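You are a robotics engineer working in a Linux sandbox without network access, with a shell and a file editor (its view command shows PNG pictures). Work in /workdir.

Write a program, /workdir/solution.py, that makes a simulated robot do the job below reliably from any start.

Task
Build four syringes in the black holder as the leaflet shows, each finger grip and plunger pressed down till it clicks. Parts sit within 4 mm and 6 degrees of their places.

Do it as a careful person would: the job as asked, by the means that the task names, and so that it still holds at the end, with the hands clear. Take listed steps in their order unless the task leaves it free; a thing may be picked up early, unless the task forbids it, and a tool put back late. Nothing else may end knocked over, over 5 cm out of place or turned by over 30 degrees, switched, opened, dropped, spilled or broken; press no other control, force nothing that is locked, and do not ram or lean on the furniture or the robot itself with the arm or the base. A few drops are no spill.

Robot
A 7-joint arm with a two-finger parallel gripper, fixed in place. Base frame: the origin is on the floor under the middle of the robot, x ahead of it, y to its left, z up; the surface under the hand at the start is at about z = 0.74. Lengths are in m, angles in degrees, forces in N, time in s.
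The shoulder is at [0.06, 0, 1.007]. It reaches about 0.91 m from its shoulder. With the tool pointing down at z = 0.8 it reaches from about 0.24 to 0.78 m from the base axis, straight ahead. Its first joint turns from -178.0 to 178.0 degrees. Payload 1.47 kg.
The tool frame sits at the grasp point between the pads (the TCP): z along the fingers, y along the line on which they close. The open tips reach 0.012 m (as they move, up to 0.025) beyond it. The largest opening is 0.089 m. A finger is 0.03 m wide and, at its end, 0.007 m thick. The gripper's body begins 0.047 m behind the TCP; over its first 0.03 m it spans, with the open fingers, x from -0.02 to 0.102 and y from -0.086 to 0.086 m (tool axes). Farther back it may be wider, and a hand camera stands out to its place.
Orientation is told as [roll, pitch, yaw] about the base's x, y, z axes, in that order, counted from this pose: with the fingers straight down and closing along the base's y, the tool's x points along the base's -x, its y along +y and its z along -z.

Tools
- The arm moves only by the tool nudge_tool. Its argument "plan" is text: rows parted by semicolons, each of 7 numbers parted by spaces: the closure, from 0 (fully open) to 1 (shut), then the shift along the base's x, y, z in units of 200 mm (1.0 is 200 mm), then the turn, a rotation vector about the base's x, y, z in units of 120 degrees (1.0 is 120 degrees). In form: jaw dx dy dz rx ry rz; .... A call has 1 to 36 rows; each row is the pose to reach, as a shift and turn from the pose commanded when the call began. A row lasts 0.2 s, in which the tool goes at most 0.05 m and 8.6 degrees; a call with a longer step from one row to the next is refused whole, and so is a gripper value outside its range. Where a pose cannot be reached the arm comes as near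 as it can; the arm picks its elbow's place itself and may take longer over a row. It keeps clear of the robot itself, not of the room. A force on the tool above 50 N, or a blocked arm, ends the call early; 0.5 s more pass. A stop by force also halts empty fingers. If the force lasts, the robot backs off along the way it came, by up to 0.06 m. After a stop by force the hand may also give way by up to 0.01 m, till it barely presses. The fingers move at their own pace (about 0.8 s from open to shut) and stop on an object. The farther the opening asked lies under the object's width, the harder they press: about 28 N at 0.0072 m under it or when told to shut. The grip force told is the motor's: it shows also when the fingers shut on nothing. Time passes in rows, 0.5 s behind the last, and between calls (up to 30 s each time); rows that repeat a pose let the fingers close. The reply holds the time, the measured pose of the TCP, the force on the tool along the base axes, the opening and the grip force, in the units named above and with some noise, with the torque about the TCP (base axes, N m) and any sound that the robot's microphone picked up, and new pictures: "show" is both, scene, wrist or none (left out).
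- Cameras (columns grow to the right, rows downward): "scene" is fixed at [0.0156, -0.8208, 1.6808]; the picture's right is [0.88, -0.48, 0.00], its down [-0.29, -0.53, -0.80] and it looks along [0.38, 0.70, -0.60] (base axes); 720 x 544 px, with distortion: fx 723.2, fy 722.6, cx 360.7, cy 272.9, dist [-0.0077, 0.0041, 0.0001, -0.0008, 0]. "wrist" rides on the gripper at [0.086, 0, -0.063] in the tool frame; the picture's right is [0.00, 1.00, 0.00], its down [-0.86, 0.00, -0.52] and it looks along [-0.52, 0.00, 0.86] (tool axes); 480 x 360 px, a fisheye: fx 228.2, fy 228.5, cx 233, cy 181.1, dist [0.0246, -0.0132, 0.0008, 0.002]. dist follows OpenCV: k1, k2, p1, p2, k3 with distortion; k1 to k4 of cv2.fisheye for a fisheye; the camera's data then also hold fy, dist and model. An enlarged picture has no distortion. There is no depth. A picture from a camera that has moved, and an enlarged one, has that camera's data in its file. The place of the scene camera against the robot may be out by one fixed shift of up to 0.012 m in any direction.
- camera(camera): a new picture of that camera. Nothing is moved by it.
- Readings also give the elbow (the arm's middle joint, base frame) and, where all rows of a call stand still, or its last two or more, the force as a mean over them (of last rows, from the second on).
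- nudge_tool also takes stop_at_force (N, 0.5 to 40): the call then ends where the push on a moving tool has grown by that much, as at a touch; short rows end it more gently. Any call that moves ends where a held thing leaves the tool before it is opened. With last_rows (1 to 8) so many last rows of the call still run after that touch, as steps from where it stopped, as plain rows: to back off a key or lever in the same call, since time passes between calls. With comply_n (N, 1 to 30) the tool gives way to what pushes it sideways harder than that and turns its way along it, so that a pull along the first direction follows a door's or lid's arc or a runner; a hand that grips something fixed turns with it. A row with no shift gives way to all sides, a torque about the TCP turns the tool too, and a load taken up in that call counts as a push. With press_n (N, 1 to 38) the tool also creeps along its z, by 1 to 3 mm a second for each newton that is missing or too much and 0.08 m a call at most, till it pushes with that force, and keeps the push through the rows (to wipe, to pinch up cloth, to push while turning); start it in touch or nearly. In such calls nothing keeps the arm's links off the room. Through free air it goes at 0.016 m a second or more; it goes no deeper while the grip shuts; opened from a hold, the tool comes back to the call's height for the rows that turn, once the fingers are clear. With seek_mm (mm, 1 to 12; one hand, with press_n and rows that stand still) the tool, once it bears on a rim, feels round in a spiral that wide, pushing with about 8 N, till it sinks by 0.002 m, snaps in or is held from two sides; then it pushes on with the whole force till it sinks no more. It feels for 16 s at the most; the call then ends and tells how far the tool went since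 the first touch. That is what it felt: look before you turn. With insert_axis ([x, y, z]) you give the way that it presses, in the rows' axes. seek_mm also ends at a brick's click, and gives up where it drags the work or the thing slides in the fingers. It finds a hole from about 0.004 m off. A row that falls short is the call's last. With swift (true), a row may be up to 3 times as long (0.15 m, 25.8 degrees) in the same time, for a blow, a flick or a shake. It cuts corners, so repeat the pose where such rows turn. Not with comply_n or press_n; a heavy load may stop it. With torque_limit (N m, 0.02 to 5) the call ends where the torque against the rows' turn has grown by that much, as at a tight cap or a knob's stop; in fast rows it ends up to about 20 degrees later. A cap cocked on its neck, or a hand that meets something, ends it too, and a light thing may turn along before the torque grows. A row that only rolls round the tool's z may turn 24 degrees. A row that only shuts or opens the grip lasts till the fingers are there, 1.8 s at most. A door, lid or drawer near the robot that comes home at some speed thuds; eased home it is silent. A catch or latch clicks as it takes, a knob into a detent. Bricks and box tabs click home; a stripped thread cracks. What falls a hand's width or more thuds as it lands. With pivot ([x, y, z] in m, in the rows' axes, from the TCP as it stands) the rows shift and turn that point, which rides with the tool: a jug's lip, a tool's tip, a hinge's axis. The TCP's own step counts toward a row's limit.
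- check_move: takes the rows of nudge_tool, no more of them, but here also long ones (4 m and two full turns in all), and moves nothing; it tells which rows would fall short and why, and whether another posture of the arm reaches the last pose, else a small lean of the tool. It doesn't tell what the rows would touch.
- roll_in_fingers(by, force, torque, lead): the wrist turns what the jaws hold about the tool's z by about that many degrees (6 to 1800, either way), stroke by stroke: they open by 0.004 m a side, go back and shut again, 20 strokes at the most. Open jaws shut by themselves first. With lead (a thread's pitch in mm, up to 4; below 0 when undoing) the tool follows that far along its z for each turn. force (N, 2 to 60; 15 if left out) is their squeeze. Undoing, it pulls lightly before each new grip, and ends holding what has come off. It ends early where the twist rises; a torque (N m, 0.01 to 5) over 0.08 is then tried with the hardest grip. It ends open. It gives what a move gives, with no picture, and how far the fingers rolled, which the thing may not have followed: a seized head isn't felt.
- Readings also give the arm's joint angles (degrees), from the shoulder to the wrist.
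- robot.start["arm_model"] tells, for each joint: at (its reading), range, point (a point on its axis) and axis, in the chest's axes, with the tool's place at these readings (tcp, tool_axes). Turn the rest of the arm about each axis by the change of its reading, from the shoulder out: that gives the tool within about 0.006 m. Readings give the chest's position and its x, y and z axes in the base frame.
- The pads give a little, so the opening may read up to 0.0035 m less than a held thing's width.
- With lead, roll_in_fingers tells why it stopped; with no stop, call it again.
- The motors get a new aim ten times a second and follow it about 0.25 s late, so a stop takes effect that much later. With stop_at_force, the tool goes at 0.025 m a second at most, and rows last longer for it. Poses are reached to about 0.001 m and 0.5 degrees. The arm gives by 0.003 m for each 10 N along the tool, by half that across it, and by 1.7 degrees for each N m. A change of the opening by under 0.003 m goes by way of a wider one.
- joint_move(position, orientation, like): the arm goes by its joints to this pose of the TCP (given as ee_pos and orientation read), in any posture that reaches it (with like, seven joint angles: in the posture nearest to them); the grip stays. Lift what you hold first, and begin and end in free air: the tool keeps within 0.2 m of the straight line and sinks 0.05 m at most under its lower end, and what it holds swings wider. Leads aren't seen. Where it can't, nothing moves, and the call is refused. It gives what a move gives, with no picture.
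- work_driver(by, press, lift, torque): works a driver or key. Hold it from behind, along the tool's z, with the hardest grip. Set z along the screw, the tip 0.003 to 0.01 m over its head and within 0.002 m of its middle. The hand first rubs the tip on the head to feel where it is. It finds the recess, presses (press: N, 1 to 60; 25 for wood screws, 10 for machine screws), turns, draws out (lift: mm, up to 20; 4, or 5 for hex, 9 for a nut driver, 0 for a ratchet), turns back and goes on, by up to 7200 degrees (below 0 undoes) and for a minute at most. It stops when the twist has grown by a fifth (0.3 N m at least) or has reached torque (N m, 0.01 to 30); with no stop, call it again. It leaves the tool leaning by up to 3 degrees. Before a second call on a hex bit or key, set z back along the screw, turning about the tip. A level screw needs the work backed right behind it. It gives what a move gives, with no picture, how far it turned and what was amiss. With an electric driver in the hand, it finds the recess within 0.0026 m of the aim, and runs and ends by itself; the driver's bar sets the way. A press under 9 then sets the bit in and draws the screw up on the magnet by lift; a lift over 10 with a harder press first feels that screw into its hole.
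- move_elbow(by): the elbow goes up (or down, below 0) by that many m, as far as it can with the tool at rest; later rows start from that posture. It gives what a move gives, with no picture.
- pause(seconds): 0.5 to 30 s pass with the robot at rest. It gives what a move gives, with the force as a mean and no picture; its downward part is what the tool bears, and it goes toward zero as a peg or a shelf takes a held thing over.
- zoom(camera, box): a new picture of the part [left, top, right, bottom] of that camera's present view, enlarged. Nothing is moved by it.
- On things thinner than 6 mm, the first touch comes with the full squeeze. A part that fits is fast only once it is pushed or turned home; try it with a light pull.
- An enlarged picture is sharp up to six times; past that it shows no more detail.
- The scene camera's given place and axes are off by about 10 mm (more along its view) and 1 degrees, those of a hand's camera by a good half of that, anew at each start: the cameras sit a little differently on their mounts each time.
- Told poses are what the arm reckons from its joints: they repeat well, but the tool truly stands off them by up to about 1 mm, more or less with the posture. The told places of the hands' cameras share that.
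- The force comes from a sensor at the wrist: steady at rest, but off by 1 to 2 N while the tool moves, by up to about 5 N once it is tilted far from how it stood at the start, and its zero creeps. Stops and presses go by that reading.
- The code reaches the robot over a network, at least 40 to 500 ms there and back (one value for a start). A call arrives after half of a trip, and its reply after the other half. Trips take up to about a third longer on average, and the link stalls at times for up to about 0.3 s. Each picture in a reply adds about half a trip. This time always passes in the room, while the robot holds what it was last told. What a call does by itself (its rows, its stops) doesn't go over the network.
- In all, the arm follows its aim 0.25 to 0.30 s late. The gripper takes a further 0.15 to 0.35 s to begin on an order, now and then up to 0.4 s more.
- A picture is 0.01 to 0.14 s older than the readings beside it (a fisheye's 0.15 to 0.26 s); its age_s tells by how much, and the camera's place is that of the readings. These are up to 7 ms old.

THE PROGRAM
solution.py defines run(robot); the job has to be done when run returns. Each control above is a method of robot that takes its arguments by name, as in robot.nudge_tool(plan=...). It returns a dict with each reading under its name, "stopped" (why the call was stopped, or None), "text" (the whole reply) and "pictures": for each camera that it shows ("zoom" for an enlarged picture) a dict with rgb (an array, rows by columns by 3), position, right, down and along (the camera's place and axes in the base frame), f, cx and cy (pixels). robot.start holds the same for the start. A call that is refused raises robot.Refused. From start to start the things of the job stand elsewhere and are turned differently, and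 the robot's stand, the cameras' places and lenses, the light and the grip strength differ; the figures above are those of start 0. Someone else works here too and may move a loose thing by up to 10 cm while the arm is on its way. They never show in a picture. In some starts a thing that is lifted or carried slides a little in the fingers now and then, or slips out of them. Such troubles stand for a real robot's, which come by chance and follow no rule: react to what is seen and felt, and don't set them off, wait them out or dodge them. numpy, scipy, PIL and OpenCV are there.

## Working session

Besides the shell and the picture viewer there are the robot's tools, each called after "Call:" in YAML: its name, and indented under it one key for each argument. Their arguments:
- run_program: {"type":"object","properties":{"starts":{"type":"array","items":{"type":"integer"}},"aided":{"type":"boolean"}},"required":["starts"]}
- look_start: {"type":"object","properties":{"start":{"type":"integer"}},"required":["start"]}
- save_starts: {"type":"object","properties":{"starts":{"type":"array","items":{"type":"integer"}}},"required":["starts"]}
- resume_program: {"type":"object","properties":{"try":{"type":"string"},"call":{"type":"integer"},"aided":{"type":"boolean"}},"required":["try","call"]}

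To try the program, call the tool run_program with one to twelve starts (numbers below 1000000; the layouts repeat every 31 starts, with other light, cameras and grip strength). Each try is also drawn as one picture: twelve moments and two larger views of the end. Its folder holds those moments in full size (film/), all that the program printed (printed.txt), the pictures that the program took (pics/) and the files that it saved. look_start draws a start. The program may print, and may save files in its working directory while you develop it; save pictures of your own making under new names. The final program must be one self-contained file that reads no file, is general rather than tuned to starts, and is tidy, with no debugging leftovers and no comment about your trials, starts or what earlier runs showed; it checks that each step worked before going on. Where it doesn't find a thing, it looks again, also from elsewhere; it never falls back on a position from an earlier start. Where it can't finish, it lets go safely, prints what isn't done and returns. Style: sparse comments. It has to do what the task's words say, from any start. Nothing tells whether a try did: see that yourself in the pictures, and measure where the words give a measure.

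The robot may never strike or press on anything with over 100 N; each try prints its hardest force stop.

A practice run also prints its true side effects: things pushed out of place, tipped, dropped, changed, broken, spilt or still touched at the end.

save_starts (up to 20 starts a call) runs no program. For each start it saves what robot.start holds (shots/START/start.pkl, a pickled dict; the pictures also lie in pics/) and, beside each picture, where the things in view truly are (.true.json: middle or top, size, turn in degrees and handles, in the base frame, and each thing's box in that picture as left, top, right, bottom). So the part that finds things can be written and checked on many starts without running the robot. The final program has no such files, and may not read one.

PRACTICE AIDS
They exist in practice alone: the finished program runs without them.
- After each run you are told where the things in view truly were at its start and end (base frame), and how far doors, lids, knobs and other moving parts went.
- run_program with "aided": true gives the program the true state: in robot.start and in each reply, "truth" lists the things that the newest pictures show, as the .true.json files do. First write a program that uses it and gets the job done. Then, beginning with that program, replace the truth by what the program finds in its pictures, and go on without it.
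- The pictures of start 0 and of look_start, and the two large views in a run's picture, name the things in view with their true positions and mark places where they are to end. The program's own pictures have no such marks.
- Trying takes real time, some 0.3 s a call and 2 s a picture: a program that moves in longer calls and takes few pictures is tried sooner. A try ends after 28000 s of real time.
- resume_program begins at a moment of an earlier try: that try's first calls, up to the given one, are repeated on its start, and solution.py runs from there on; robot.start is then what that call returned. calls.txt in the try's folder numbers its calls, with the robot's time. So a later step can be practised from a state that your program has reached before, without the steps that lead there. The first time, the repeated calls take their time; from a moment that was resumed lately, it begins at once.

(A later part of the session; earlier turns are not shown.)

Call:
run_program:
  starts: [176,171,172,180,155,157,159,160,161,162,163,164]

```text
start 176: the program ran to its end; ended at 1506 s after 884 calls; force stops 0; side effects: none; picture: runs/027_start176/film.png
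truly, at the start (base frame, m): glass barrel middle [0.688, -0.197, 0.793], turned 68.0 degrees; glass barrel middle [0.6, -0.402, 0.752], turned 126.0 degrees; glass barrel middle [0.887, -0.272, 0.753], turned 9.0 degrees; glass barrel middle [0.449, -0.45, 0.759], turned -163.0 degrees; finger grip middle [0.523, -0.24, 0.745], turned -37.0 degrees; plunger middle [0.256, -0.522, 0.807], turned -108.0 degrees; finger grip middle [0.598, -0.455, 0.745], turned 166.0 degrees; plunger middle [0.24, -0.569, 0.807], turned -88.0 degrees; finger grip middle [0.468, -0.322, 0.745], turned -147.0 degrees; plunger middle [0.224, -0.616, 0.807], turned -68.0 degrees; finger grip middle [0.251, -0.383, 0.745], turned 7.0 degrees; plunger middle [0.208, -0.664, 0.807], turned -48.0 degrees; plunger stand middle [0.232, -0.593, 0.755], turned -18.0 degrees
truly, at the end (base frame, m): glass barrel middle [0.605, -0.297, 0.801], turned 7.0 degrees; glass barrel middle [0.425, -0.477, 0.801], turned 176.0 degrees; glass barrel middle [0.887, -0.272, 0.753], turned 9.0 degrees; glass barrel middle [0.379, -0.523, 0.801], turned -53.0 degrees; finger grip middle [0.425, -0.477, 0.855], turned -135.0 degrees; plunger middle [0.425, -0.477, 0.83], turned -48.0 degrees; finger grip middle [0.605, -0.297, 0.855], turned 45.0 degrees; plunger middle [0.379, -0.523, 0.83], turned -43.0 degrees; finger grip middle [0.379, -0.523, 0.855], turned -132.0 degrees; plunger middle [0.224, -0.616, 0.807], turned -68.0 degrees; finger grip middle [0.251, -0.383, 0.745], turned 7.0 degrees; plunger middle [0.605, -0.297, 0.83], turned -94.0 degrees
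[115 t=248] ASIDE finger grip
[183 t=384] ASIDE barrel
[216 t=452] Setback: no barrel can be reached.
[225 t=477] Setback: no barrel can be reached.
[233 t=497] Setback: no barrel can be reached.
[238 t=512] Setback: a barrel cannot be seen from close by.
[312 t=565] surveyed again
[319 t=612] Setback: no barrel can be reached.
[328 t=641] Setback: no barrel can be reached.
[335 t=651] Setback: no barrel can be reached.
[336 t=656] Setback: a barrel cannot be seen from close by.
[409 t=708] surveyed again
[415 t=743] Setback: no barrel can be reached.
[422 t=753] Setback: no barrel can be reached.
[431 t=781] Setback: no barrel can be reached.
[436 t=796] Setback: a barrel cannot be seen from close by.
[514 t=856] surveyed again
[517 t=887] Setback: a barrel cannot be seen from close by.
[518 t=889] Setback: a barrel cannot be seen from close by.
[528 t=912] Setback: a barrel cannot be seen from close by.
[610 t=994] surveyed again
[617 t=1037] Setback: no barrel can be reached.
[626 t=1067] Setback: no barrel can be reached.
[636 t=1097] Setback: no barrel can be reached.
[644 t=1116] Setback: no barrel can be reached.
[648 t=1123] Setback: a barrel cannot be seen from close by.
[720 t=1174] surveyed again
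[727 t=1216] Setback: no barrel can be reached.
[775 t=1308] seek snap
[884 t=1506] Not done: 1 x barrel not fitted; 1 x finger grip not fitted; 1 x plunger not fitted.
[884 t=1506] real 2023 cpu 220 pics 439 MB 437

start 171: the program ran to its end; ended at 697 s after 380 calls; force stops 0; side effects: none; picture: runs/027_start171/film.png
truly, at the start (base frame, m): glass barrel middle [0.488, 0.432, 0.793], turned -142.0 degrees; glass barrel middle [0.597, 0.192, 0.793], turned 20.0 degrees; glass barrel middle [0.459, 0.055, 0.793], turned 31.0 degrees; glass barrel middle [0.599, 0.137, 0.793], turned -66.0 degrees; finger grip middle [0.437, 0.278, 0.745], turned -42.0 degrees; plunger middle [0.606, -0.229, 0.807], turned -58.0 degrees; finger grip middle [0.385, -0.077, 0.745], turned -63.0 degrees; plunger middle [0.632, -0.271, 0.807], turned -38.0 degrees; finger grip middle [0.346, 0.056, 0.745], turned 105.0 degrees; plunger middle [0.659, -0.313, 0.807], turned -18.0 degrees; finger grip middle [0.643, 0.046, 0.745], turned 124.0 degrees; plunger middle [0.686, -0.356, 0.807], turned 2.0 degrees; barrel stand middle [0.608, 0.358, 0.767], turned 0.0 degrees
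truly, at the end (base frame, m): glass barrel middle [0.538, -0.037, 0.801], turned 140.0 degrees; glass barrel middle [0.538, -0.102, 0.801], turned -99.0 degrees; glass barrel middle [0.538, 0.218, 0.801], turned -140.0 degrees; finger grip middle [0.538, -0.102, 0.855], turned -90.0 degrees; plunger middle [0.538, -0.102, 0.83], turned 2.0 degrees; finger grip middle [0.538, 0.218, 0.855], turned 90.0 degrees; plunger middle [0.538, -0.037, 0.83], turned 23.0 degrees; finger grip middle [0.538, 0.153, 0.855], turned 90.0 degrees; plunger middle [0.538, 0.153, 0.83], turned -48.0 degrees; finger grip middle [0.538, -0.037, 0.855], turned 91.0 degrees; plunger middle [0.538, 0.218, 0.83], turned 62.0 degrees; barrel stand middle [0.608, 0.358, 0.767], turned 0.0 degrees; leaflet middle [0.81, 0.169, 0.873], turned -87.0 degrees
[380 t=697] All four syringes are built.
[380 t=697] real 941 cpu 51 pics 101 MB 292

start 172: the program ran to its end; ended at 1064 s after 521 calls; force stops 0; side effects: none; picture: runs/027_start172/film.png
truly, at the start (base frame, m): glass barrel middle [0.483, 0.42, 0.793], turned -171.0 degrees; glass barrel middle [0.641, 0.476, 0.793], turned -127.0 degrees; glass barrel middle [0.61, 0.082, 0.793], turned 122.0 degrees; glass barrel middle [0.491, 0.018, 0.793], turned 143.0 degrees; finger grip middle [0.396, 0.243, 0.745], turned -82.0 degrees; plunger middle [0.607, -0.206, 0.807], turned -91.0 degrees; finger grip middle [0.413, 0.119, 0.745], turned 146.0 degrees; plunger middle [0.607, -0.256, 0.807], turned -71.0 degrees; finger grip middle [0.507, -0.257, 0.745], turned -5.0 degrees; plunger middle [0.606, -0.306, 0.807], turned -51.0 degrees; finger grip middle [0.709, -0.237, 0.745], turned -38.0 degrees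; plunger middle [0.605, -0.356, 0.807], turned -31.0 degrees; leaflet middle [0.777, 0.119, 0.873], turned -91.0 degrees; plunger stand middle [0.606, -0.281, 0.755], turned -1.0 degrees
truly, at the end (base frame, m): glass barrel middle [0.538, -0.102, 0.801], turned 177.0 degrees; glass barrel middle [0.538, 0.218, 0.801], turned -137.0 degrees; glass barrel middle [0.538, 0.153, 0.801], turned -102.0 degrees; glass barrel middle [0.538, -0.037, 0.801], turned -44.0 degrees; finger grip middle [0.538, 0.153, 0.855], turned 90.0 degrees; plunger middle [0.538, 0.153, 0.83], turned 179.0 degrees; finger grip middle [0.538, -0.102, 0.855], turned -89.0 degrees; plunger middle [0.538, -0.102, 0.83], turned -161.0 degrees; finger grip middle [0.538, 0.218, 0.855], turned -89.0 degrees; plunger middle [0.538, 0.218, 0.83], turned 55.0 degrees; finger grip middle [0.538, -0.037, 0.855], turned 90.0 degrees; plunger middle [0.538, -0.037, 0.83], turned -136.0 degrees; barrel stand middle [0.603, 0.358, 0.767], turned 10.0 degrees; leaflet middle [0.777, 0.119, 0.873], turned -91.0 degrees
[92 t=199] Setback: a barrel cannot be seen from close by.
[199 t=366] surveyed again
[390 t=799] seek snap
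[408 t=830] CORRECTED finger grip astray 0.6 mm 0.1 deg
[521 t=1064] All four syringes are built.
[521 t=1064] real 1363 cpu 95 pics 176 MB 429

start 180: the program ran to its end; ended at 740 s after 389 calls; force stops 0; side effects: none; picture: runs/027_start180/film.png
truly, at the start (base frame, m): glass barrel middle [0.412, 0.342, 0.793], turned -155.0 degrees; glass barrel middle [0.471, 0.283, 0.793], turned 109.0 degrees; glass barrel middle [0.438, 0.174, 0.793], turned -60.0 degrees; glass barrel middle [0.657, 0.309, 0.793], turned 17.0 degrees; finger grip middle [0.637, -0.005, 0.745], turned -18.0 degrees; plunger middle [0.568, -0.17, 0.807], turned -109.0 degrees; finger grip middle [0.438, 0.272, 0.745], turned -15.0 degrees; plunger middle [0.551, -0.217, 0.807], turned -89.0 degrees; finger grip middle [0.445, -0.046, 0.745], turned -131.0 degrees; plunger middle [0.535, -0.264, 0.807], turned -69.0 degrees; finger grip middle [0.671, -0.131, 0.745], turned 54.0 degrees; plunger middle [0.518, -0.311, 0.807], turned -49.0 degrees; plunger stand middle [0.543, -0.241, 0.755], turned -19.0 degrees
truly, at the end (base frame, m): glass barrel middle [0.538, 0.013, 0.801], turned 160.0 degrees; glass barrel middle [0.538, 0.203, 0.801], turned -26.0 degrees; glass barrel middle [0.538, -0.052, 0.801], turned -60.0 degrees; glass barrel middle [0.538, 0.268, 0.801], turned -73.0 degrees; finger grip middle [0.538, -0.052, 0.855], turned -90.0 degrees; plunger middle [0.538, -0.052, 0.83], turned 130.0 degrees; finger grip middle [0.538, 0.268, 0.855], turned -90.0 degrees; plunger middle [0.538, 0.268, 0.83], turned -150.0 degrees; finger grip middle [0.538, 0.203, 0.855], turned 90.0 degrees; plunger middle [0.538, 0.013, 0.83], turned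 51.0 degrees; finger grip middle [0.538, 0.013, 0.855], turned -91.0 degrees; plunger middle [0.538, 0.203, 0.83], turned -53.0 degrees; barrel stand middle [0.608, 0.408, 0.767], turned 0.0 degrees
[389 t=740] All four syringes are built.
[389 t=740] real 950 cpu 48 pics 101 MB 280

start 155: the program ran to its end; ended at 759 s after 422 calls; force stops 0; side effects: none; picture: runs/027_start155/film.png
truly, at the start (base frame, m): glass barrel middle [0.515, 0.351, 0.793], turned 159.0 degrees; glass barrel middle [0.588, 0.23, 0.793], turned -63.0 degrees; glass barrel middle [0.689, 0.377, 0.793], turned 24.0 degrees; glass barrel middle [0.454, 0.164, 0.752], turned 38.0 degrees; finger grip middle [0.446, 0.086, 0.745], turned 12.0 degrees; plunger middle [0.613, -0.199, 0.807], turned -58.0 degrees; finger grip middle [0.438, 0.42, 0.745], turned 143.0 degrees; plunger middle [0.64, -0.242, 0.807], turned -38.0 degrees; finger grip middle [0.32, 0.109, 0.745], turned -79.0 degrees; plunger middle [0.666, -0.284, 0.807], turned -18.0 degrees; finger grip middle [0.642, 0.142, 0.745], turned 28.0 degrees; plunger middle [0.692, -0.327, 0.807], turned 2.0 degrees; plunger stand middle [0.653, -0.263, 0.755], turned 32.0 degrees
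truly, at the end (base frame, m): glass barrel middle [0.538, 0.218, 0.802], turned -86.0 degrees; glass barrel middle [0.538, -0.102, 0.801], turned -153.0 degrees; glass barrel middle [0.538, -0.037, 0.801], turned 48.0 degrees; glass barrel middle [0.538, 0.153, 0.801], turned -121.0 degrees; finger grip middle [0.538, -0.102, 0.855], turned 91.0 degrees; plunger middle [0.538, -0.037, 0.83], turned 2.0 degrees; finger grip middle [0.538, -0.037, 0.855], turned 91.0 degrees; plunger middle [0.538, 0.218, 0.83], turned 37.0 degrees; finger grip middle [0.538, 0.218, 0.855], turned 92.0 degrees; plunger middle [0.538, -0.102, 0.83], turned 27.0 degrees; finger grip middle [0.538, 0.153, 0.855], turned -90.0 degrees; plunger middle [0.538, 0.153, 0.83], turned 77.0 degrees; barrel stand middle [0.608, 0.358, 0.767], turned 0.0 degrees; leaflet middle [0.815, 0.11, 0.873], turned -87.0 degrees
[170 t=322] REFUSED joint_move it found no way there; nothing moved
[179 t=337] ASIDE barrel
[286 t=534] seek snap
[422 t=759] All four syringes are built.
[422 t=759] real 1064 cpu 53 pics 106 MB 298

start 157: the program ran to its end; ended at 765 s after 419 calls; force stops 0; side effects: none; picture: runs/027_start157/film.png
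truly, at the start (base frame, m): glass barrel middle [0.495, 0.184, 0.793], turned 118.0 degrees; glass barrel middle [0.553, 0.356, 0.793], turned -177.0 degrees; glass barrel middle [0.475, 0.264, 0.793], turned -18.0 degrees; glass barrel middle [0.791, 0.34, 0.775], turned -95.0 degrees; finger grip middle [0.748, 0.157, 0.745], turned -90.0 degrees; plunger middle [0.582, -0.198, 0.807], turned -73.0 degrees; finger grip middle [0.479, 0.129, 0.745], turned 70.0 degrees; plunger middle [0.596, -0.246, 0.807], turned -53.0 degrees; finger grip middle [0.469, -0.087, 0.745], turned 169.0 degrees; plunger middle [0.61, -0.294, 0.807], turned -33.0 degrees; finger grip middle [0.735, 0.014, 0.745], turned -2.0 degrees; plunger middle [0.625, -0.342, 0.807], turned -13.0 degrees
truly, at the end (base frame, m): glass barrel middle [0.638, 0.153, 0.801], turned 170.0 degrees; glass barrel middle [0.638, 0.218, 0.801], turned -146.0 degrees; glass barrel middle [0.638, -0.037, 0.802], turned 56.0 degrees; glass barrel middle [0.638, -0.102, 0.801], turned 176.0 degrees; finger grip middle [0.638, 0.153, 0.855], turned 90.0 degrees; plunger middle [0.638, 0.153, 0.83], turned 2.0 degrees; finger grip middle [0.638, -0.037, 0.855], turned 91.0 degrees; plunger middle [0.638, 0.218, 0.83], turned 11.0 degrees; finger grip middle [0.638, 0.218, 0.855], turned 90.0 degrees; plunger middle [0.638, -0.102, 0.83], turned 117.0 degrees; finger grip middle [0.638, -0.102, 0.855], turned -90.0 degrees; plunger middle [0.638, -0.037, 0.83], turned 53.0 degrees
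[193 t=370] Setback: a finger grip is not where it was.
[223 t=407] looked around for finger grip
[244 t=451] seek snap
[419 t=765] All four syringes are built.
[419 t=765] real 1032 cpu 54 pics 121 MB 292

start 159: the program ran to its end; ended at 826 s after 390 calls; force stops 0; side effects: none; picture: runs/027_start159/film.png
truly, at the start (base frame, m): glass barrel middle [0.548, 0.542, 0.793], turned 70.0 degrees; glass barrel middle [0.653, 0.367, 0.793], turned 145.0 degrees; glass barrel middle [0.656, 0.613, 0.793], turned 88.0 degrees; glass barrel middle [0.626, 0.113, 0.793], turned -51.0 degrees; finger grip middle [0.423, 0.132, 0.745], turned -89.0 degrees; plunger middle [0.721, -0.084, 0.807], turned -92.0 degrees; finger grip middle [0.481, 0.412, 0.745], turned -32.0 degrees; plunger middle [0.72, -0.134, 0.807], turned -72.0 degrees; finger grip middle [0.362, -0.024, 0.745], turned 87.0 degrees; plunger middle [0.718, -0.184, 0.807], turned -52.0 degrees; finger grip middle [0.636, 0.247, 0.745], turned 68.0 degrees; plunger middle [0.716, -0.234, 0.807], turned -32.0 degrees; plunger stand middle [0.719, -0.159, 0.755], turned -2.0 degrees
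truly, at the end (base frame, m): glass barrel middle [0.538, 0.318, 0.801], turned 86.0 degrees; glass barrel middle [0.538, 0.063, 0.801], turned 177.0 degrees; glass barrel middle [0.538, 0.253, 0.802], turned 162.0 degrees; glass barrel middle [0.538, -0.002, 0.801], turned -37.0 degrees; finger grip middle [0.538, 0.318, 0.855], turned -89.0 degrees; plunger middle [0.538, 0.063, 0.83], turned -167.0 degrees; finger grip middle [0.538, -0.002, 0.855], turned -90.0 degrees; plunger middle [0.538, 0.318, 0.83], turned -162.0 degrees; finger grip middle [0.538, 0.063, 0.855], turned -88.0 degrees; plunger middle [0.538, 0.253, 0.83], turned -36.0 degrees; finger grip middle [0.538, 0.253, 0.855], turned 89.0 degrees; plunger middle [0.538, -0.002, 0.83], turned 59.0 degrees; barrel stand middle [0.608, 0.458, 0.767], turned 0.0 degrees
[390 t=826] All four syringes are built.
[390 t=826] real 1021 cpu 50 pics 102 MB 280

start 160: the program ran to its end; ended at 698 s after 384 calls; force stops 0; side effects: none; picture: runs/027_start160/film.png
truly, at the start (base frame, m): glass barrel middle [0.464, 0.133, 0.793], turned 19.0 degrees; glass barrel middle [0.553, 0.36, 0.793], turned -17.0 degrees; glass barrel middle [0.469, 0.281, 0.753], turned 140.0 degrees; glass barrel middle [0.552, 0.512, 0.793], turned -152.0 degrees; finger grip middle [0.508, 0.346, 0.745], turned -20.0 degrees; plunger middle [0.651, -0.197, 0.807], turned -86.0 degrees; finger grip middle [0.386, 0.255, 0.745], turned 104.0 degrees; plunger middle [0.655, -0.247, 0.807], turned -66.0 degrees; finger grip middle [0.656, 0.137, 0.745], turned 168.0 degrees; plunger middle [0.658, -0.297, 0.807], turned -46.0 degrees; finger grip middle [0.424, -0.188, 0.745], turned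 -40.0 degrees; plunger middle [0.662, -0.347, 0.807], turned -26.0 degrees
truly, at the end (base frame, m): glass barrel middle [0.538, -0.037, 0.801], turned 92.0 degrees; glass barrel middle [0.538, -0.102, 0.801], turned -106.0 degrees; glass barrel middle [0.538, 0.218, 0.801], turned -138.0 degrees; glass barrel middle [0.538, 0.153, 0.801], turned 126.0 degrees; finger grip middle [0.538, 0.218, 0.855], turned -90.0 degrees; plunger middle [0.538, 0.153, 0.83], turned 4.0 degrees; finger grip middle [0.538, 0.153, 0.855], turned -90.0 degrees; plunger middle [0.538, -0.037, 0.83], turned -171.0 degrees; finger grip middle [0.538, -0.037, 0.855], turned -90.0 degrees; plunger middle [0.538, 0.218, 0.83], turned -136.0 degrees; finger grip middle [0.538, -0.102, 0.855], turned -89.0 degrees; plunger middle [0.538, -0.102, 0.83], turned -101.0 degrees; barrel stand middle [0.605, 0.358, 0.767], turned 4.0 degrees
[384 t=698] All four syringes are built.
[384 t=698] real 980 cpu 52 pics 102 MB 276

start 161: the program ran to its end; ended at 889 s after 459 calls; force stops 0; side effects: none; picture: runs/027_start161/film.png
truly, at the start (base frame, m): glass barrel middle [0.579, 0.521, 0.793], turned 91.0 degrees; glass barrel middle [0.454, 0.212, 0.793], turned 85.0 degrees; glass barrel middle [0.633, 0.524, 0.793], turned 6.0 degrees; glass barrel middle [0.561, 0.13, 0.759], turned 109.0 degrees; finger grip middle [0.433, 0.243, 0.745], turned 108.0 degrees; plunger middle [0.65, -0.199, 0.807], turned -62.0 degrees; finger grip middle [0.629, 0.115, 0.745], turned 73.0 degrees; plunger middle [0.673, -0.244, 0.807], turned -42.0 degrees; finger grip middle [0.371, -0.085, 0.745], turned -34.0 degrees; plunger middle [0.697, -0.288, 0.807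], turned -22.0 degrees; finger grip middle [0.635, -0.003, 0.745], turned -71.0 degrees; plunger middle [0.721, -0.332, 0.807], turned -2.0 degrees; leaflet middle [0.796, 0.099, 0.873], turned -91.0 degrees
truly, at the end (base frame, m): glass barrel middle [0.538, 0.153, 0.801], turned 134.0 degrees; glass barrel middle [0.538, 0.218, 0.801], turned -20.0 degrees; glass barrel middle [0.538, -0.037, 0.802], turned 98.0 degrees; glass barrel middle [0.538, -0.102, 0.801], turned 132.0 degrees; finger grip middle [0.538, 0.218, 0.855], turned 90.0 degrees; plunger middle [0.538, -0.102, 0.83], turned -47.0 degrees; finger grip middle [0.538, -0.102, 0.855], turned 89.0 degrees; plunger middle [0.538, 0.218, 0.83], turned 19.0 degrees; finger grip middle [0.538, 0.153, 0.855], turned -90.0 degrees; plunger middle [0.538, 0.153, 0.83], turned 68.0 degrees; finger grip middle [0.538, -0.037, 0.855], turned 89.0 degrees; plunger middle [0.538, -0.037, 0.83], turned 43.0 degrees; barrel stand middle [0.608, 0.358, 0.767], turned 0.0 degrees; leaflet middle [0.796, 0.099, 0.873], turned -91.0 degrees
[111 t=238] ASIDE barrel
[262 t=546] seek snap
[292 t=601] Setback: a finger grip is not where it was.
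[323 t=630] looked around for finger grip
[459 t=889] All four syringes are built.
[459 t=889] real 1155 cpu 58 pics 130 MB 281

start 162: the program ran to its end; ended at 784 s after 395 calls; force stops 0; side effects: none; picture: runs/027_start162/film.png
truly, at the start (base frame, m): glass barrel middle [0.481, 0.448, 0.793], turned 95.0 degrees; glass barrel middle [0.7, 0.562, 0.793], turned -178.0 degrees; glass barrel middle [0.437, 0.311, 0.793], turned 37.0 degrees; glass barrel middle [0.688, 0.513, 0.793], turned -110.0 degrees; finger grip middle [0.376, 0.277, 0.745], turned 105.0 degrees; plunger middle [0.612, -0.085, 0.807], turned -82.0 degrees; finger grip middle [0.414, -0.047, 0.745], turned 104.0 degrees; plunger middle [0.619, -0.134, 0.807], turned -62.0 degrees; finger grip middle [0.511, -0.119, 0.745], turned -103.0 degrees; plunger middle [0.626, -0.184, 0.807], turned -42.0 degrees; finger grip middle [0.408, 0.136, 0.745], turned -146.0 degrees; plunger middle [0.633, -0.233, 0.807], turned -22.0 degrees
truly, at the end (base frame, m): glass barrel middle [0.538, 0.318, 0.801], turned 49.0 degrees; glass barrel middle [0.538, -0.002, 0.801], turned 167.0 degrees; glass barrel middle [0.538, 0.253, 0.801], turned 22.0 degrees; glass barrel middle [0.538, 0.063, 0.801], turned -35.0 degrees; finger grip middle [0.538, 0.253, 0.855], turned 90.0 degrees; plunger middle [0.538, -0.002, 0.83], turned -82.0 degrees; finger grip middle [0.538, -0.002, 0.855], turned -90.0 degrees; plunger middle [0.538, 0.318, 0.83], turned 25.0 degrees; finger grip middle [0.538, 0.318, 0.855], turned 90.0 degrees; plunger middle [0.538, 0.253, 0.83], turned 49.0 degrees; finger grip middle [0.538, 0.063, 0.855], turned 90.0 degrees; plunger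 middle [0.538, 0.063, 0.83], turned 115.0 degrees; barrel stand middle [0.608, 0.458, 0.767], turned 0.0 degrees
[234 t=470] seek snap
[395 t=784] All four syringes are built.
[395 t=784] real 1044 cpu 50 pics 103 MB 292

start 163: the program ran to its end; ended at 698 s after 383 calls; force stops 0; side effects: none; picture: runs/027_start163/film.png
truly, at the start (base frame, m): glass barrel middle [0.584, 0.2, 0.793], turned 64.0 degrees; glass barrel middle [0.492, 0.417, 0.793], turned 40.0 degrees; glass barrel middle [0.624, 0.353, 0.793], turned 70.0 degrees; glass barrel middle [0.468, 0.334, 0.793], turned 71.0 degrees; finger grip middle [0.426, 0.296, 0.745], turned 3.0 degrees; plunger middle [0.648, -0.218, 0.807], turned -95.0 degrees; finger grip middle [0.436, 0.052, 0.745], turned -40.0 degrees; plunger middle [0.644, -0.268, 0.807], turned -75.0 degrees; finger grip middle [0.346, 0.057, 0.745], turned -35.0 degrees; plunger middle [0.64, -0.318, 0.807], turned -55.0 degrees; finger grip middle [0.655, 0.168, 0.745], turned 46.0 degrees; plunger middle [0.635, -0.368, 0.807], turned -35.0 degrees; barrel stand middle [0.57, 0.379, 0.767], turned 4.0 degrees
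truly, at the end (base frame, m): glass barrel middle [0.538, 0.153, 0.801], turned -55.0 degrees; glass barrel middle [0.538, -0.102, 0.802], turned -174.0 degrees; glass barrel middle [0.538, -0.037, 0.801], turned -65.0 degrees; glass barrel middle [0.538, 0.218, 0.801], turned 96.0 degrees; finger grip middle [0.538, 0.218, 0.855], turned -93.0 degrees; plunger middle [0.538, -0.037, 0.83], turned -80.0 degrees; finger grip middle [0.538, -0.037, 0.855], turned -89.0 degrees; plunger middle [0.538, 0.218, 0.83], turned 30.0 degrees; finger grip middle [0.539, -0.102, 0.855], turned -92.0 degrees; plunger middle [0.538, 0.153, 0.83], turned -130.0 degrees; finger grip middle [0.538, 0.153, 0.855], turned -90.0 degrees; plunger middle [0.538, -0.102, 0.83], turned 70.0 degrees; barrel stand middle [0.57, 0.379, 0.767], turned 4.0 degrees; leaflet middle [0.821, 0.111, 0.873], turned -95.0 degrees
[383 t=698] All four syringes are built.
[383 t=698] real 987 cpu 50 pics 101 MB 280

start 164: the program ran to its end; ended at 779 s after 425 calls; force stops 0; side effects: none; picture: runs/027_start164/film.png
truly, at the start (base frame, m): glass barrel middle [0.66, 0.13, 0.793], turned 101.0 degrees; glass barrel middle [0.475, 0.361, 0.793], turned -21.0 degrees; glass barrel middle [0.532, 0.34, 0.793], turned -21.0 degrees; glass barrel middle [0.541, 0.06, 0.759], turned 108.0 degrees; finger grip middle [0.417, 0.212, 0.745], turned -178.0 degrees; plunger middle [0.632, -0.209, 0.807], turned -78.0 degrees; finger grip middle [0.656, 0.172, 0.745], turned 159.0 degrees; plunger middle [0.642, -0.258, 0.807], turned -58.0 degrees; finger grip middle [0.376, 0.129, 0.745], turned 172.0 degrees; plunger middle [0.652, -0.307, 0.807], turned -38.0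 degrees; finger grip middle [0.363, -0.168, 0.745], turned -13.0 degrees; plunger middle [0.663, -0.356, 0.807], turned -18.0 degrees; plunger stand middle [0.647, -0.283, 0.755], turned 12.0 degrees
truly, at the end (base frame, m): glass barrel middle [0.538, -0.102, 0.802], turned 100.0 degrees; glass barrel middle [0.538, -0.037, 0.801], turned 26.0 degrees; glass barrel middle [0.538, 0.218, 0.801], turned -5.0 degrees; glass barrel middle [0.538, 0.153, 0.801], turned 176.0 degrees; finger grip middle [0.538, -0.037, 0.855], turned 90.0 degrees; plunger middle [0.538, -0.102, 0.83], turned -138.0 degrees; finger grip middle [0.538, 0.153, 0.855], turned 91.0 degrees; plunger middle [0.538, 0.218, 0.83], turned -149.0 degrees; finger grip middle [0.538, -0.102, 0.855], turned 90.0 degrees; plunger middle [0.538, 0.153, 0.83], turned 52.0 degrees; finger grip middle [0.538, 0.218, 0.855], turned -88.0 degrees; plunger middle [0.538, -0.037, 0.83], turned -94.0 degrees; barrel stand middle [0.608, 0.358, 0.767], turned 0.0 degrees; leaflet middle [0.812, 0.165, 0.873], turned -90.0 degrees
[157 t=287] Setback: a barrel is not where it was.
[185 t=343] ASIDE barrel
[425 t=778] All four syringes are built.
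[425 t=778] real 1036 cpu 57 pics 110 MB 279
```

```bash
cd /workdir; grep '^##' runs/027_start172/calls.log | cut -c1-220 | head -40; grep '^##' runs/027_start172/calls.log | sed -n '/t=7[0-9][0-9]\]/,/t=83/p' | cut -c1-200 | tail -22
```

```text
## [9 t=25] unwound [-36. -12.  -0. 112.   0.  79. 108.]
## [30 t=65] holder [0.5389 0.0572 0.7402] -0.0 mount [-5.  -2.9 -1.3  0.9  3.2 -2.7 -3.2]
## [64 t=114] noted barrel: [0.642 0.475 0.794] [0.609 0.083 0.796] [0.483 0.417 0.795] [ 0.868 -0.202  0.753] [0.812 0.537 0.774] [0.703 0.119 0.757] [ 0.829 -0.142  0.784] [ 0.792 -0.077  0.754]
## [64 t=114] noted finger grip: [0.414 0.118 0.745] [0.396 0.241 0.744] [ 0.507 -0.259  0.745] [ 0.712 -0.24   0.745]
## [64 t=114] noted plunger: [ 0.608 -0.208  0.806] [ 0.608 -0.255  0.806] [ 0.605 -0.308  0.806] [ 0.604 -0.355  0.806]
## [71 t=153]   fit barrel v[33, 34] ok q=0.93/0.93 [0.6418 0.4745 0.7938] tilt 0.2
## [77 t=166]   fit barrel v[35, 36] ok q=1.04/1.04 [0.6108 0.0815 0.794 ] tilt 0.1
## [83 t=180]   fit barrel v[37, 38] ok q=1.01/1.01 [0.4835 0.4191 0.7938] tilt 0.3
## [89 t=194]   fit barrel v[39, 40] NO q=0.08/0.08 [ 0.8681 -0.2017  0.753 ] tilt 83.5
## [92 t=199]   fit barrel v[39, 40, 41] NO q=0.08/0.08 [ 0.8681 -0.2017  0.753 ] tilt 83.5
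## [92 t=199] Setback: a barrel cannot be seen from close by.
## [100 t=219]   fit barrel v[42, 43] NO q=0.14/0.19 [0.7027 0.1186 0.7573] tilt 80.5
## [103 t=227]   fit barrel v[42, 43, 44] NO q=0.12/0.12 [0.7027 0.1186 0.7573] tilt 80.5
## [111 t=256]   fit barrel v[45, 46] NO q=0.11/0.16 [ 0.829  -0.1419  0.784 ] tilt 110.5
## [115 t=271]   fit barrel v[45, 46, 47] NO q=0.09/0.09 [ 0.829  -0.1419  0.784 ] tilt 110.5
## [121 t=281]   fit barrel v[48, 49] NO q=0.10/0.10 [ 0.792  -0.0766  0.7542] tilt 88.3
## [125 t=295]   fit barrel v[48, 49, 50] NO q=0.08/0.08 [ 0.792  -0.0766  0.7542] tilt 88.3
## [143 t=321] unwound [ 43. -11.   1. 112.   0.  79. -82.]
## [199 t=366] noted barrel: [0.642 0.475 0.794]* [0.611 0.082 0.794]* [0.483 0.419 0.794]* [0.491 0.017 0.794] [0.776 0.297 0.778] [ 0.801 -0.299  0.782] [0.915 0.289 0.784] [0.664 0.146 0.779] [ 0.569 -0.231  0.765] [ 
## [199 t=366] surveyed again
## [205 t=402]   fit barrel v[111, 112] ok q=1.05/1.05 [0.4917 0.0169 0.7937] tilt 0.2
## [210 t=416]   fit barrel v[113] ok q=0.75/0.75 [0.6418 0.4752 0.7938] tilt 0.2
## [213 t=422]   fit barrel v[114] ok q=1.02/1.02 [0.6416 0.4751 0.7935] tilt 0.1
## [215 t=426] PICKED barrel swing -15.0 roll 0.0 at [-27.3   0.  113.5] w 32/52 width 0.0292 q [43. 53. -6. 60.  3. 52.  6.]
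## [220 t=435]   fit barrel v[115] ok q=0.84/0.84 [0.5245 0.2118 0.8976] tilt 0.6
## [220 t=435]   in hand swing -15.1 roll 0.7 at [-27.1  -0.2 113.9] w 32/52
## [220 t=435]   mouth [0. 0. 0.]
## [223 t=444]   pushed True height -0.2 clicks 0
## [227 t=449]   seated v116 q=0.63 [0.5391 0.2175 0.8017] tilt 0.4
## [227 t=449] CONFIRM barrel 0.160 sure True clicked False 
## [232 t=461]   fit barrel v[117] ok q=0.92/0.92 [0.6105 0.0811 0.7933] tilt 0.3
## [235 t=466]   fit barrel v[118] ok q=1.06/1.06 [0.6107 0.0811 0.7941] tilt 0.3
## [237 t=471] PICKED barrel swing -0.0 roll 0.0 at [  0.    0.  117.1] w 32/52 width 0.0292 q [ 27.  25. -20. 104.  10.  53.  81.]
## [242 t=482]   fit barrel v[119] ok q=0.98/0.98 [0.5392 0.1507 0.8924] tilt 0.1
## [242 t=482]   in hand swing -0.1 roll -0.0 at [ -1.7   0.9 122.3] w 32/52
## [242 t=482]   mouth [0. 0. 0.]
## [245 t=491]   pushed True height 0.5 clicks 0
## [249 t=496]   seated v120 q=0.51 [0.5389 0.152  0.8017] tilt 0.2
## [249 t=496] CONFIRM barrel 0.095 sure True clicked False 
## [254 t=508]   fit barrel v[121] ok q=0.97/0.97 [0.4835 0.4193 0.794 ] tilt 0.3
## [366 t=750]   fit finger grip v[143] ok q=0.88/0.88 [0.5388 0.2159 0.931 ] tilt 0.7
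## [366 t=750]   in hand swing 0.7 roll -0.7 at [-0.8 -0.2 24.7] w 39/59
## [366 t=750]   seated v143 q=0.67 [0.5389 0.2174 0.8017] tilt 0.2
## [366 t=750]   mouth [0.  0.3 0. ]
## [368 t=755]   pushed True height 3.5 clicks 3
## [372 t=760]   fit finger grip v[144] ok q=1.00/1.00 [0.5382 0.2175 0.8568] tilt 1.8
## [372 t=760] CONFIRM finger grip 0.160 sure True clicked True astray 0.9 mm 1.2 deg
## [378 t=774]   fit finger grip v[145] ok q=0.99/0.99 [ 0.7103 -0.2377  0.7452] tilt 0.0
## [381 t=779]   fit finger grip v[146] ok q=0.99/0.99 [ 0.71   -0.2375  0.7452] tilt 0.0
## [383 t=783] PICKED finger grip swing -0.0 roll 0.0 at [ 0.   0.  25.6] w 39/56 width 0.0388 q [-12.  60. -14.  59.  14.  62.  44.]
## [387 t=792]   fit finger grip v[147] ok q=0.91/0.91 [ 0.5388 -0.0396  0.9287] tilt 0.6
## [387 t=792]   in hand swing -0.3 roll 0.4 at [-1.6  1.1 26.7] w 39/56
## [387 t=792]   seated v147 q=0.68 [ 0.539  -0.0376  0.8017] tilt 0.2
## [387 t=792]   mouth [0.3 0.3 0. ]
## [390 t=799] seek snap
## [390 t=799]   pushed True height -0.1 clicks 4
## [394 t=804]   fit finger grip v[148] ok q=1.00/1.00 [ 0.5406 -0.036   0.8567] tilt 1.2
## [394 t=804] CONFIRM finger grip -0.095 sure True clicked True astray 2.5 mm 0.1 deg
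## [398 t=814]   fit finger grip v[149] ok q=1.00/1.00 [ 0.5403 -0.0363  0.8555] tilt 2.7
## [401 t=820]   fit finger grip v[150] ok q=0.99/0.99 [ 0.5401 -0.0359  0.8552] tilt 2.3
## [403 t=823] PICKED finger grip swing -0.0 roll 0.0 at [ 0.   0.  25.6] w 39/59 width 0.0388 q [ -1.   9.  -3. 121.  -2.  51.  88.]
## [408 t=830]   fit finger grip v[151] ok q=1.00/1.00 [ 0.5384 -0.0372  0.8556] tilt 1.5
```

```bash
cd /workdir && cat src/c_find.py
```

```text
# ---------------------------------------------------------------- finding things

FLAT = np.array([0.008, 0.008, 0, 0, 0, 0.08])


def arcs(poses, eye, levels, radius, degrees):
    """Points on circles round the poses' z axes; 0 degrees faces the eye."""
    tip, axis, angles = poses[:, :3, 3], poses[:, :3, 2], np.radians(degrees)[:, None]
    side = unit(np.cross(axis, eye - tip))
    around = np.cos(angles) * np.cross(side, axis)[:, None] + np.sin(angles) * side[:, None]
    return tip[:, None, None] + np.reshape(levels, (-1, 1, 1)) * axis[:, None, None] + radius * around[:, None]


def round_contrast(views, signal, probes):
    """Scores the poses of a round thing; each probe is levels, inner radius, outer radius and angles."""
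    def score(poses):
        total = weight = 0
        for view, (levels, inside, outside, degrees) in itertools.product(views, probes):
            inner, outer = (view.project(arcs(poses, view.eye, levels, r, degrees)) for r in (inside, outside))
            seen = view.sees(inner) & view.sees(outer)
            total = total + (seen * np.minimum(view.read(signal, inner) - view.read(signal, outer), 0.6)).sum((1, 2))
            weight = weight + seen.sum((1, 2))
        return total / (weight + 6)
    return score


def find_holder(views, table):
    """The holder's pose with x away from the robot, and how plainly all its sockets show."""
    socket = round_contrast(views, "dark", ((PLATE, 0.011, 0.027, (-80, -40, 0, 40, 80)),
                                            (0.036, 0.011, 0.027, (-90, 90)),
                                            (SOCKET_TOP, 0.011, 0.027, (100, 140, 180, 220, 260))))

    def score(poses):
        each = np.array([socket(poses @ frame(y * Y)) for y in SOCKETS])
        return (each.mean(0) + each.min(0)) / 2

    seeds = flat_seeds(spots(views, "dark", 0.5, table + 0.04, 150000), [(0, y, 0.04) for y in SOCKETS])
    reach = np.linalg.norm(seeds[:, :2, 3], axis=1)
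    seeds = seeds[(reach > 0.35) & (reach < 0.9) & (angle_between(seeds[:, :2, 0], seeds[:, :2, 3]) < 1)][:12000]
    finds = search(score, seeds, FLAT * (1, 1, 1, 1, 1, 0.5), 0 * Z, 0.03, 8, 0, rounds=8, count=100)
    return finds[0] if finds else (None, 0)


def scatter(holder, low, high, turns, count):
    """Random level poses in a stretch of the table, given in the holder's frame."""
    places = np.column_stack([RNG.uniform(low, high, (count, 2)), np.zeros(count)])
    return holder @ frame(places, turn(RNG.uniform(-turns, turns, (count, 1)) * Z))


def find_leaflet(views, holder):
    """The frame in the middle of the leaflet's lower edge, x towards its back."""
    def edges(step):
        points = [(y, step) for y in np.linspace(-0.19, 0.19, 12)]
        points += [(side * (0.21 - step), up) for side in (-1, 1) for up in np.linspace(0.02, 0.16, 5)]
        return np.array([y * Y + up * LEAFLET_LEAN for y, up in points])
    rough, fine = (contrast(views, "pale", edges(step), edges(-step)) for step in (0.01, 0.004))
    seeds, spread = scatter(holder, (0.03, -0.25), (0.33, 0.3), 0.6, 20000), FLAT * (1, 1, 1, 1, 1, 0.5)
    return [climb(fine, pose, spread / 2, 0 * Z) for pose, _ in search(rough, seeds, spread, 0 * Z, 0.05, 5, 0.1)[:1]]


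def find_stand(views, holder):
    holes = np.array([(0, y, 0.055) for y in (-0.075, -0.025, 0.025, 0.075)])
    steps = [(x, y, 0) for x in (-0.015, 0.015) for y in (-0.013, 0.013)]
    inner = np.array([hole + step for hole in holes for step in steps] * 2)
    outer = np.vstack([np.repeat(holes, 4, axis=0), inner[:16] * (2.2, 1, 1)])
    seeds = flat_seeds(spots(views, "pale", 0.25, holder[2, 3] + 0.055, 30000), inner)
    return search(contrast(views, "pale", inner, outer), seeds, FLAT * 0.7, 0 * Z, 0.04, 12, 0.12)[:1]


def find_cases(views, holder):
    edge = np.array([(-0.07, y, 0.0) for y in np.linspace(-0.11, 0.11, 6)]
                    + [(x, side * 0.125, 0.0) for x in (-0.05, -0.02, 0.01) for side in (-1, 1)])
    outward = np.where(edge[:, :1] < -0.06, -X, np.sign(edge[:, 1:2]) * Y)
    inner = np.vstack([edge - 0.01 * outward + 0.01 * Z, edge[6:] - 0.01 * outward[6:] + 0.08 * Z])
    outer = np.vstack([edge + 0.01 * outward, edge[6:] + 0.015 * outward[6:] + 0.085 * Z])
    seeds = scatter(holder, (0.2, -0.55), (0.45, 0.65), 0.5, 20000)
    return search(contrast(views, "brown", inner, outer), seeds, FLAT, 0 * Z, 0.24, 6, 0.2)[:2]


def grip_score(views, table=None):
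    """Scores poses by the orange on a grip's ring and wings and inside its outline, against that outside."""
    ways = circle(1, 0, 16)[:, :2]
    wings = np.outer((-0.025, -0.022, -0.018, 0.018, 0.022, 0.025), X) + GRIP_MIDDLE
    core = np.vstack([circle(0.015, 0.0075, 10), wings])

    def score(poses):
        hull, total, weight = apply(poses, GRIP_HULL), 0, 0
        for view in views:
            pixels = view.project(hull)
            rim = np.take_along_axis(pixels, (pixels @ ways.T).argmax(1)[..., None], 1)
            step = ways * (0.003 * view.focal[0] / np.linalg.norm(poses[:, :3, 3] - view.eye, axis=1))[:, None, None]
            outer = rim + 1.3 * step
            for inner in (rim - step, view.project(apply(poses, core))):
                seen = view.sees(inner) & view.sees(outer)
                total = total + (seen * np.minimum(view.read("orange", inner) - view.read("orange", outer), 0.6)).sum(1)
                weight = weight + seen.sum(1)
        gap = 0 if table is None else np.abs(hull[..., 2].min(1) - table - 0.003)
        return total / (weight + 10) - 20 * np.maximum(gap - 0.005, 0)
    return score


def find_grips(views, table, wanted, starts=16):
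    """Grips that lie flat and, given several views, those that stand on edge or lean on something."""
    def finds(seeds, rise, lean):
        return search(score, seeds[wanted(seeds[:, :3, 3])], (0.004, 0.004, rise, lean, lean, 0.3), GRIP_MIDDLE,
                      0.025, starts, 0.15, rounds=9, count=100)

    score = grip_score(views, table)
    found = finds(flat_seeds(spots(views, "orange", 0.6, table + GRIP_H, 8000), circle(0.015, GRIP_H)), 0.001, 0)
    places = spots(views, "orange", 0.6, table + 0.022, 12000)
    if len(views) > 1 and len(places):
        yaw, tilt, spin = RNG.uniform((0, 0.1, 0), (2 * np.pi, 3, np.pi), places.shape).T[..., None]
        seeds = frame(RNG.normal(places, 0.008), turn(yaw * Z) @ turn(np.minimum(tilt, np.pi / 2) * X) @ turn(spin * Z))
        seeds[:, 2, 3] = table - (seeds[:, 2, :3] @ GRIP_HULL.T).min(1)
        found += [(pose, value - 0.04) for pose, value in finds(seeds, 0.004, 0.25)]
    return sifted(distinct(found, GRIP_MIDDLE, 0.02, 0.15), score, views, "orange", GRIP_HULL)


def underhang(axes, profile):
    """How far the lowest point of a round part lies below its tip."""
    upness = axes[..., 2:]
    return (profile[:, 1] * np.sqrt(np.maximum(1 - upness ** 2, 0)) - profile[:, 0] * upness).max(-1)


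def drawn(view, signal, curves):
    """How well each point of the curves lies on a thin dark line."""
    pixels = view.project(curves)
    (x, y), lines = np.moveaxis(unit(np.gradient(pixels, axis=2)), -1, 0), view.read(signal, pixels)
    return lines[..., 0] * (y * y - x * x) - 2 * lines[..., 1] * x * y


def flange_score(view, poses):
    """How well the rim and the bore of a barrel's flange lie on edges."""
    def fit(radius):
        rims = arcs(poses, view.eye, BARREL_LEN - 0.001, radius, np.arange(0, 360, 12))
        return drawn(view, "edges", rims).mean((1, 2))
    return (fit(0.0158) + fit(0.0098) - fit(0.0175) - fit(0.0075)) / 2


def barrel_score(views, signal="lines", table=None, count=9):
    """Scores poses by a barrel's printed rings, the rim of its flange and its dark cap."""
    def score(poses):
        total = 0
        for view in views:
            rings = drawn(view, signal, arcs(poses, view.eye, RINGS, BARREL_R, np.linspace(-60, 60, count))).mean(2)
            value = 0.5 * rings.mean(1) + 0.5 * np.sort(rings, 1)[:, 1:6].mean(1)
            if count > 3:
                rim = drawn(view, signal, arcs(poses, view.eye, 0.1064, 0.0153, np.arange(0, 360, 18)))
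                cap = view.read("dark", view.project(arcs(poses, view.eye, (0.003, 0.006), 0.0085, (-90, 90))))
                core = view.read("dark", view.project(arcs(poses, view.eye, (0.003, 0.006), 0.003, (-60, 60))))
                value += 0.3 * rim.mean((1, 2)) + 0.3 * np.clip(core - cap, -0.1, 0.3).mean((1, 2))
            ends = view.project(apply(poses, RINGS[[0, -1], None] * Z))
            total = total + value * np.clip(np.linalg.norm(ends[:, 0] - ends[:, 1], axis=1) / 20 - 1.6, 0, 1)
            if signal == "lines":
                total = total + 0.5 * flange_score(view, poses)
        if table is None:
            return total / len(views)
        gap = poses[:, 2, 3] - underhang(poses[:, :3, 2], BARREL_PROFILE) - table
        return total / len(views) - 20 * np.maximum(np.abs(gap - 0.0045) - 0.006, 0)
    return score


def barrel_seeds(view, table, count, wanted):
    """Resting barrels with one of their thick rings on a dark line of the picture."""
    lines = view.whole("lines")
    pixels = np.argwhere(cv2.magnitude(lines[..., 0], lines[..., 1]) > 0.3)[:, ::-1].astype(float)
    pixels = pixels[wanted(view.on_level(pixels, table + 0.01)) | wanted(view.on_level(pixels, table + 0.08))]
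    if not len(pixels):
        return np.zeros((0, 4, 4))
    pixels = pixels[RNG.integers(len(pixels), size=count)]
    line = view.read("lines", pixels)
    angle = np.arctan2(line[:, 1], line[:, 0]) / 2
    ray = view.rays(pixels)
    across = unit(np.cross(ray, view.rays(pixels + np.column_stack([np.cos(angle), np.sin(angle)]))))
    level = unit(np.cross(across, Z)) * RNG.choice((-1, 1), (count, 1))
    steep = unit(Z - across * across[:, 2:])
    kind = RNG.uniform(size=(count, 1))
    slope = np.where(kind < 0.45, RNG.normal(0.02, 0.04, kind.shape), RNG.uniform(0, np.pi / 2, kind.shape))
    axis = np.where((kind > 0.8) & (np.abs(across[:, 2:]) < 0.2), Z, np.cos(slope) * level + np.sin(slope) * steep)
    front = unit(np.cross(np.cross(axis, -ray), axis))
    offset = RNG.choice(RINGS[::2], (count, 1)) * axis + BARREL_R * front
    height = table + RNG.choice((0, 0, PLATE), count) + underhang(axis, BARREL_PROFILE) + offset[:, 2]
    seeds = frame(view.on_level(pixels, height) - offset, axes_along(axis))
    return seeds[wanted(apply(seeds, MIDDLE))]


def settle_barrel(views, pose, table=None, tries=1):
    """Refines a pose, minding that the rings also fit when shifted or, at rest, end for end."""
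    wide, fine = barrel_score(views, "wide_lines", table), barrel_score(views, "lines", table)

    def refined(pose):
        pose = climb(wide, pose, (0.003,) * 3 + (0.04,) * 3, MIDDLE, 8)[0]
        return climb(fine, pose, (0.001,) * 3 + (0.012,) * 3, MIDDLE, 10)

    finds = [refined(pose)] if tries > 1 else []
    pose = finds[0][0] if finds else pose
    ends = [pose] + [pose @ frame((RINGS[0] + RINGS[-1]) * Z, turn(np.pi * X))] * (table is not None)
    trials = np.array([end @ frame(k * (RINGS[2] - RINGS[0]) / 2 * Z) for end in ends for k in range(-4, 5)])
    finds += [refined(trial) for trial in trials[np.argsort(-barrel_score(views, "wide_lines")(trials))[:tries]]]
    return max(finds, key=lambda find: find[1])


def seated_barrel(view, upright_pose):
    """How a barrel leans in its socket, and how plainly its flange shows."""
    leans = np.array([(x, y, 0) for x, y in itertools.product(np.arange(-0.06, 0.06, 0.003), repeat=2)])
    poses = upright_pose @ frame(axes=turn(leans))
    scores = flange_score(view, poses) - 20 * (leans ** 2).sum(1)
    return poses[scores.argmax()], scores.max()


def find_barrels(views, table, wanted, count=150000, starts=40):
    """(pose, score) of the barrels that rest at wanted places, best first."""
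    quick, seeds = barrel_score(views, "wide_lines", count=3), []
    for view in views * (count // 10000 // len(views)):
        some = barrel_seeds(view, table, 10000, wanted)
        if len(some):
            seeds.append(some[np.argsort(-quick(some))[:300]])
    if not seeds:
        return []
    finds = search(barrel_score(views, "wide_lines", table), np.concatenate(seeds), (0.003,) * 3 + (0.05,) * 3, MIDDLE,
                   0.025, starts, 0.1, rounds=8, count=100)
    finds = distinct([settle_barrel(views, pose, table) for pose, _ in finds[:14]], MIDDLE, 0.018, 0.15)
    return sifted(finds, barrel_score(views, "lines", table), views, "lines", revolved(BARREL_PROFILE[2:] * (1, 1.1)))


def plunger_score(views):
    return round_contrast(views, "blue", ((np.linspace(0.035, 0.085, 5), 0.002, 0.013, (-90, 90)),
                                          (0.109, 0.008, 0.017, np.linspace(80, 280, 10))))


def find_plungers(views, table, wanted):
    """Plungers that stand in their rack or on the table, or lie on it."""
    def score(poses):
        return plunger_score(views)(poses) * np.where(poses[:, 2, 2] > 0.98, 1.4, 1)

    slide = (0.004, 0.004, 0, 0, 0, 0)
    groups = [(frame(spots(views, "blue", 0.5, table + level + PLUNGER_LEN, 6000) - PLUNGER_LEN * Z), slide)
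              for level in (RACK_FLOOR, 0)]
    stem = np.outer(np.linspace(0.03, 0.11, 9), X) + 0.002 * Z
    lying = flat_seeds(spots(views, "blue", 0.5, table + 0.011, 12000), stem)
    groups.append((lying @ frame(axes=turn((np.pi / 2 - 0.035) * Y)), (0.004, 0.004, 0.001, 0.02, 0.02, 0.1)))
    finds = [find for seeds, spread in groups for find in search(
        score, seeds[wanted(apply(seeds, MIDDLE))], spread, MIDDLE, 0.03, 16, 0.15, rounds=8, count=100)]
    return sifted(distinct(finds, MIDDLE, 0.025, 0.15), score, views, "blue", PLUNGER_HULL)
```

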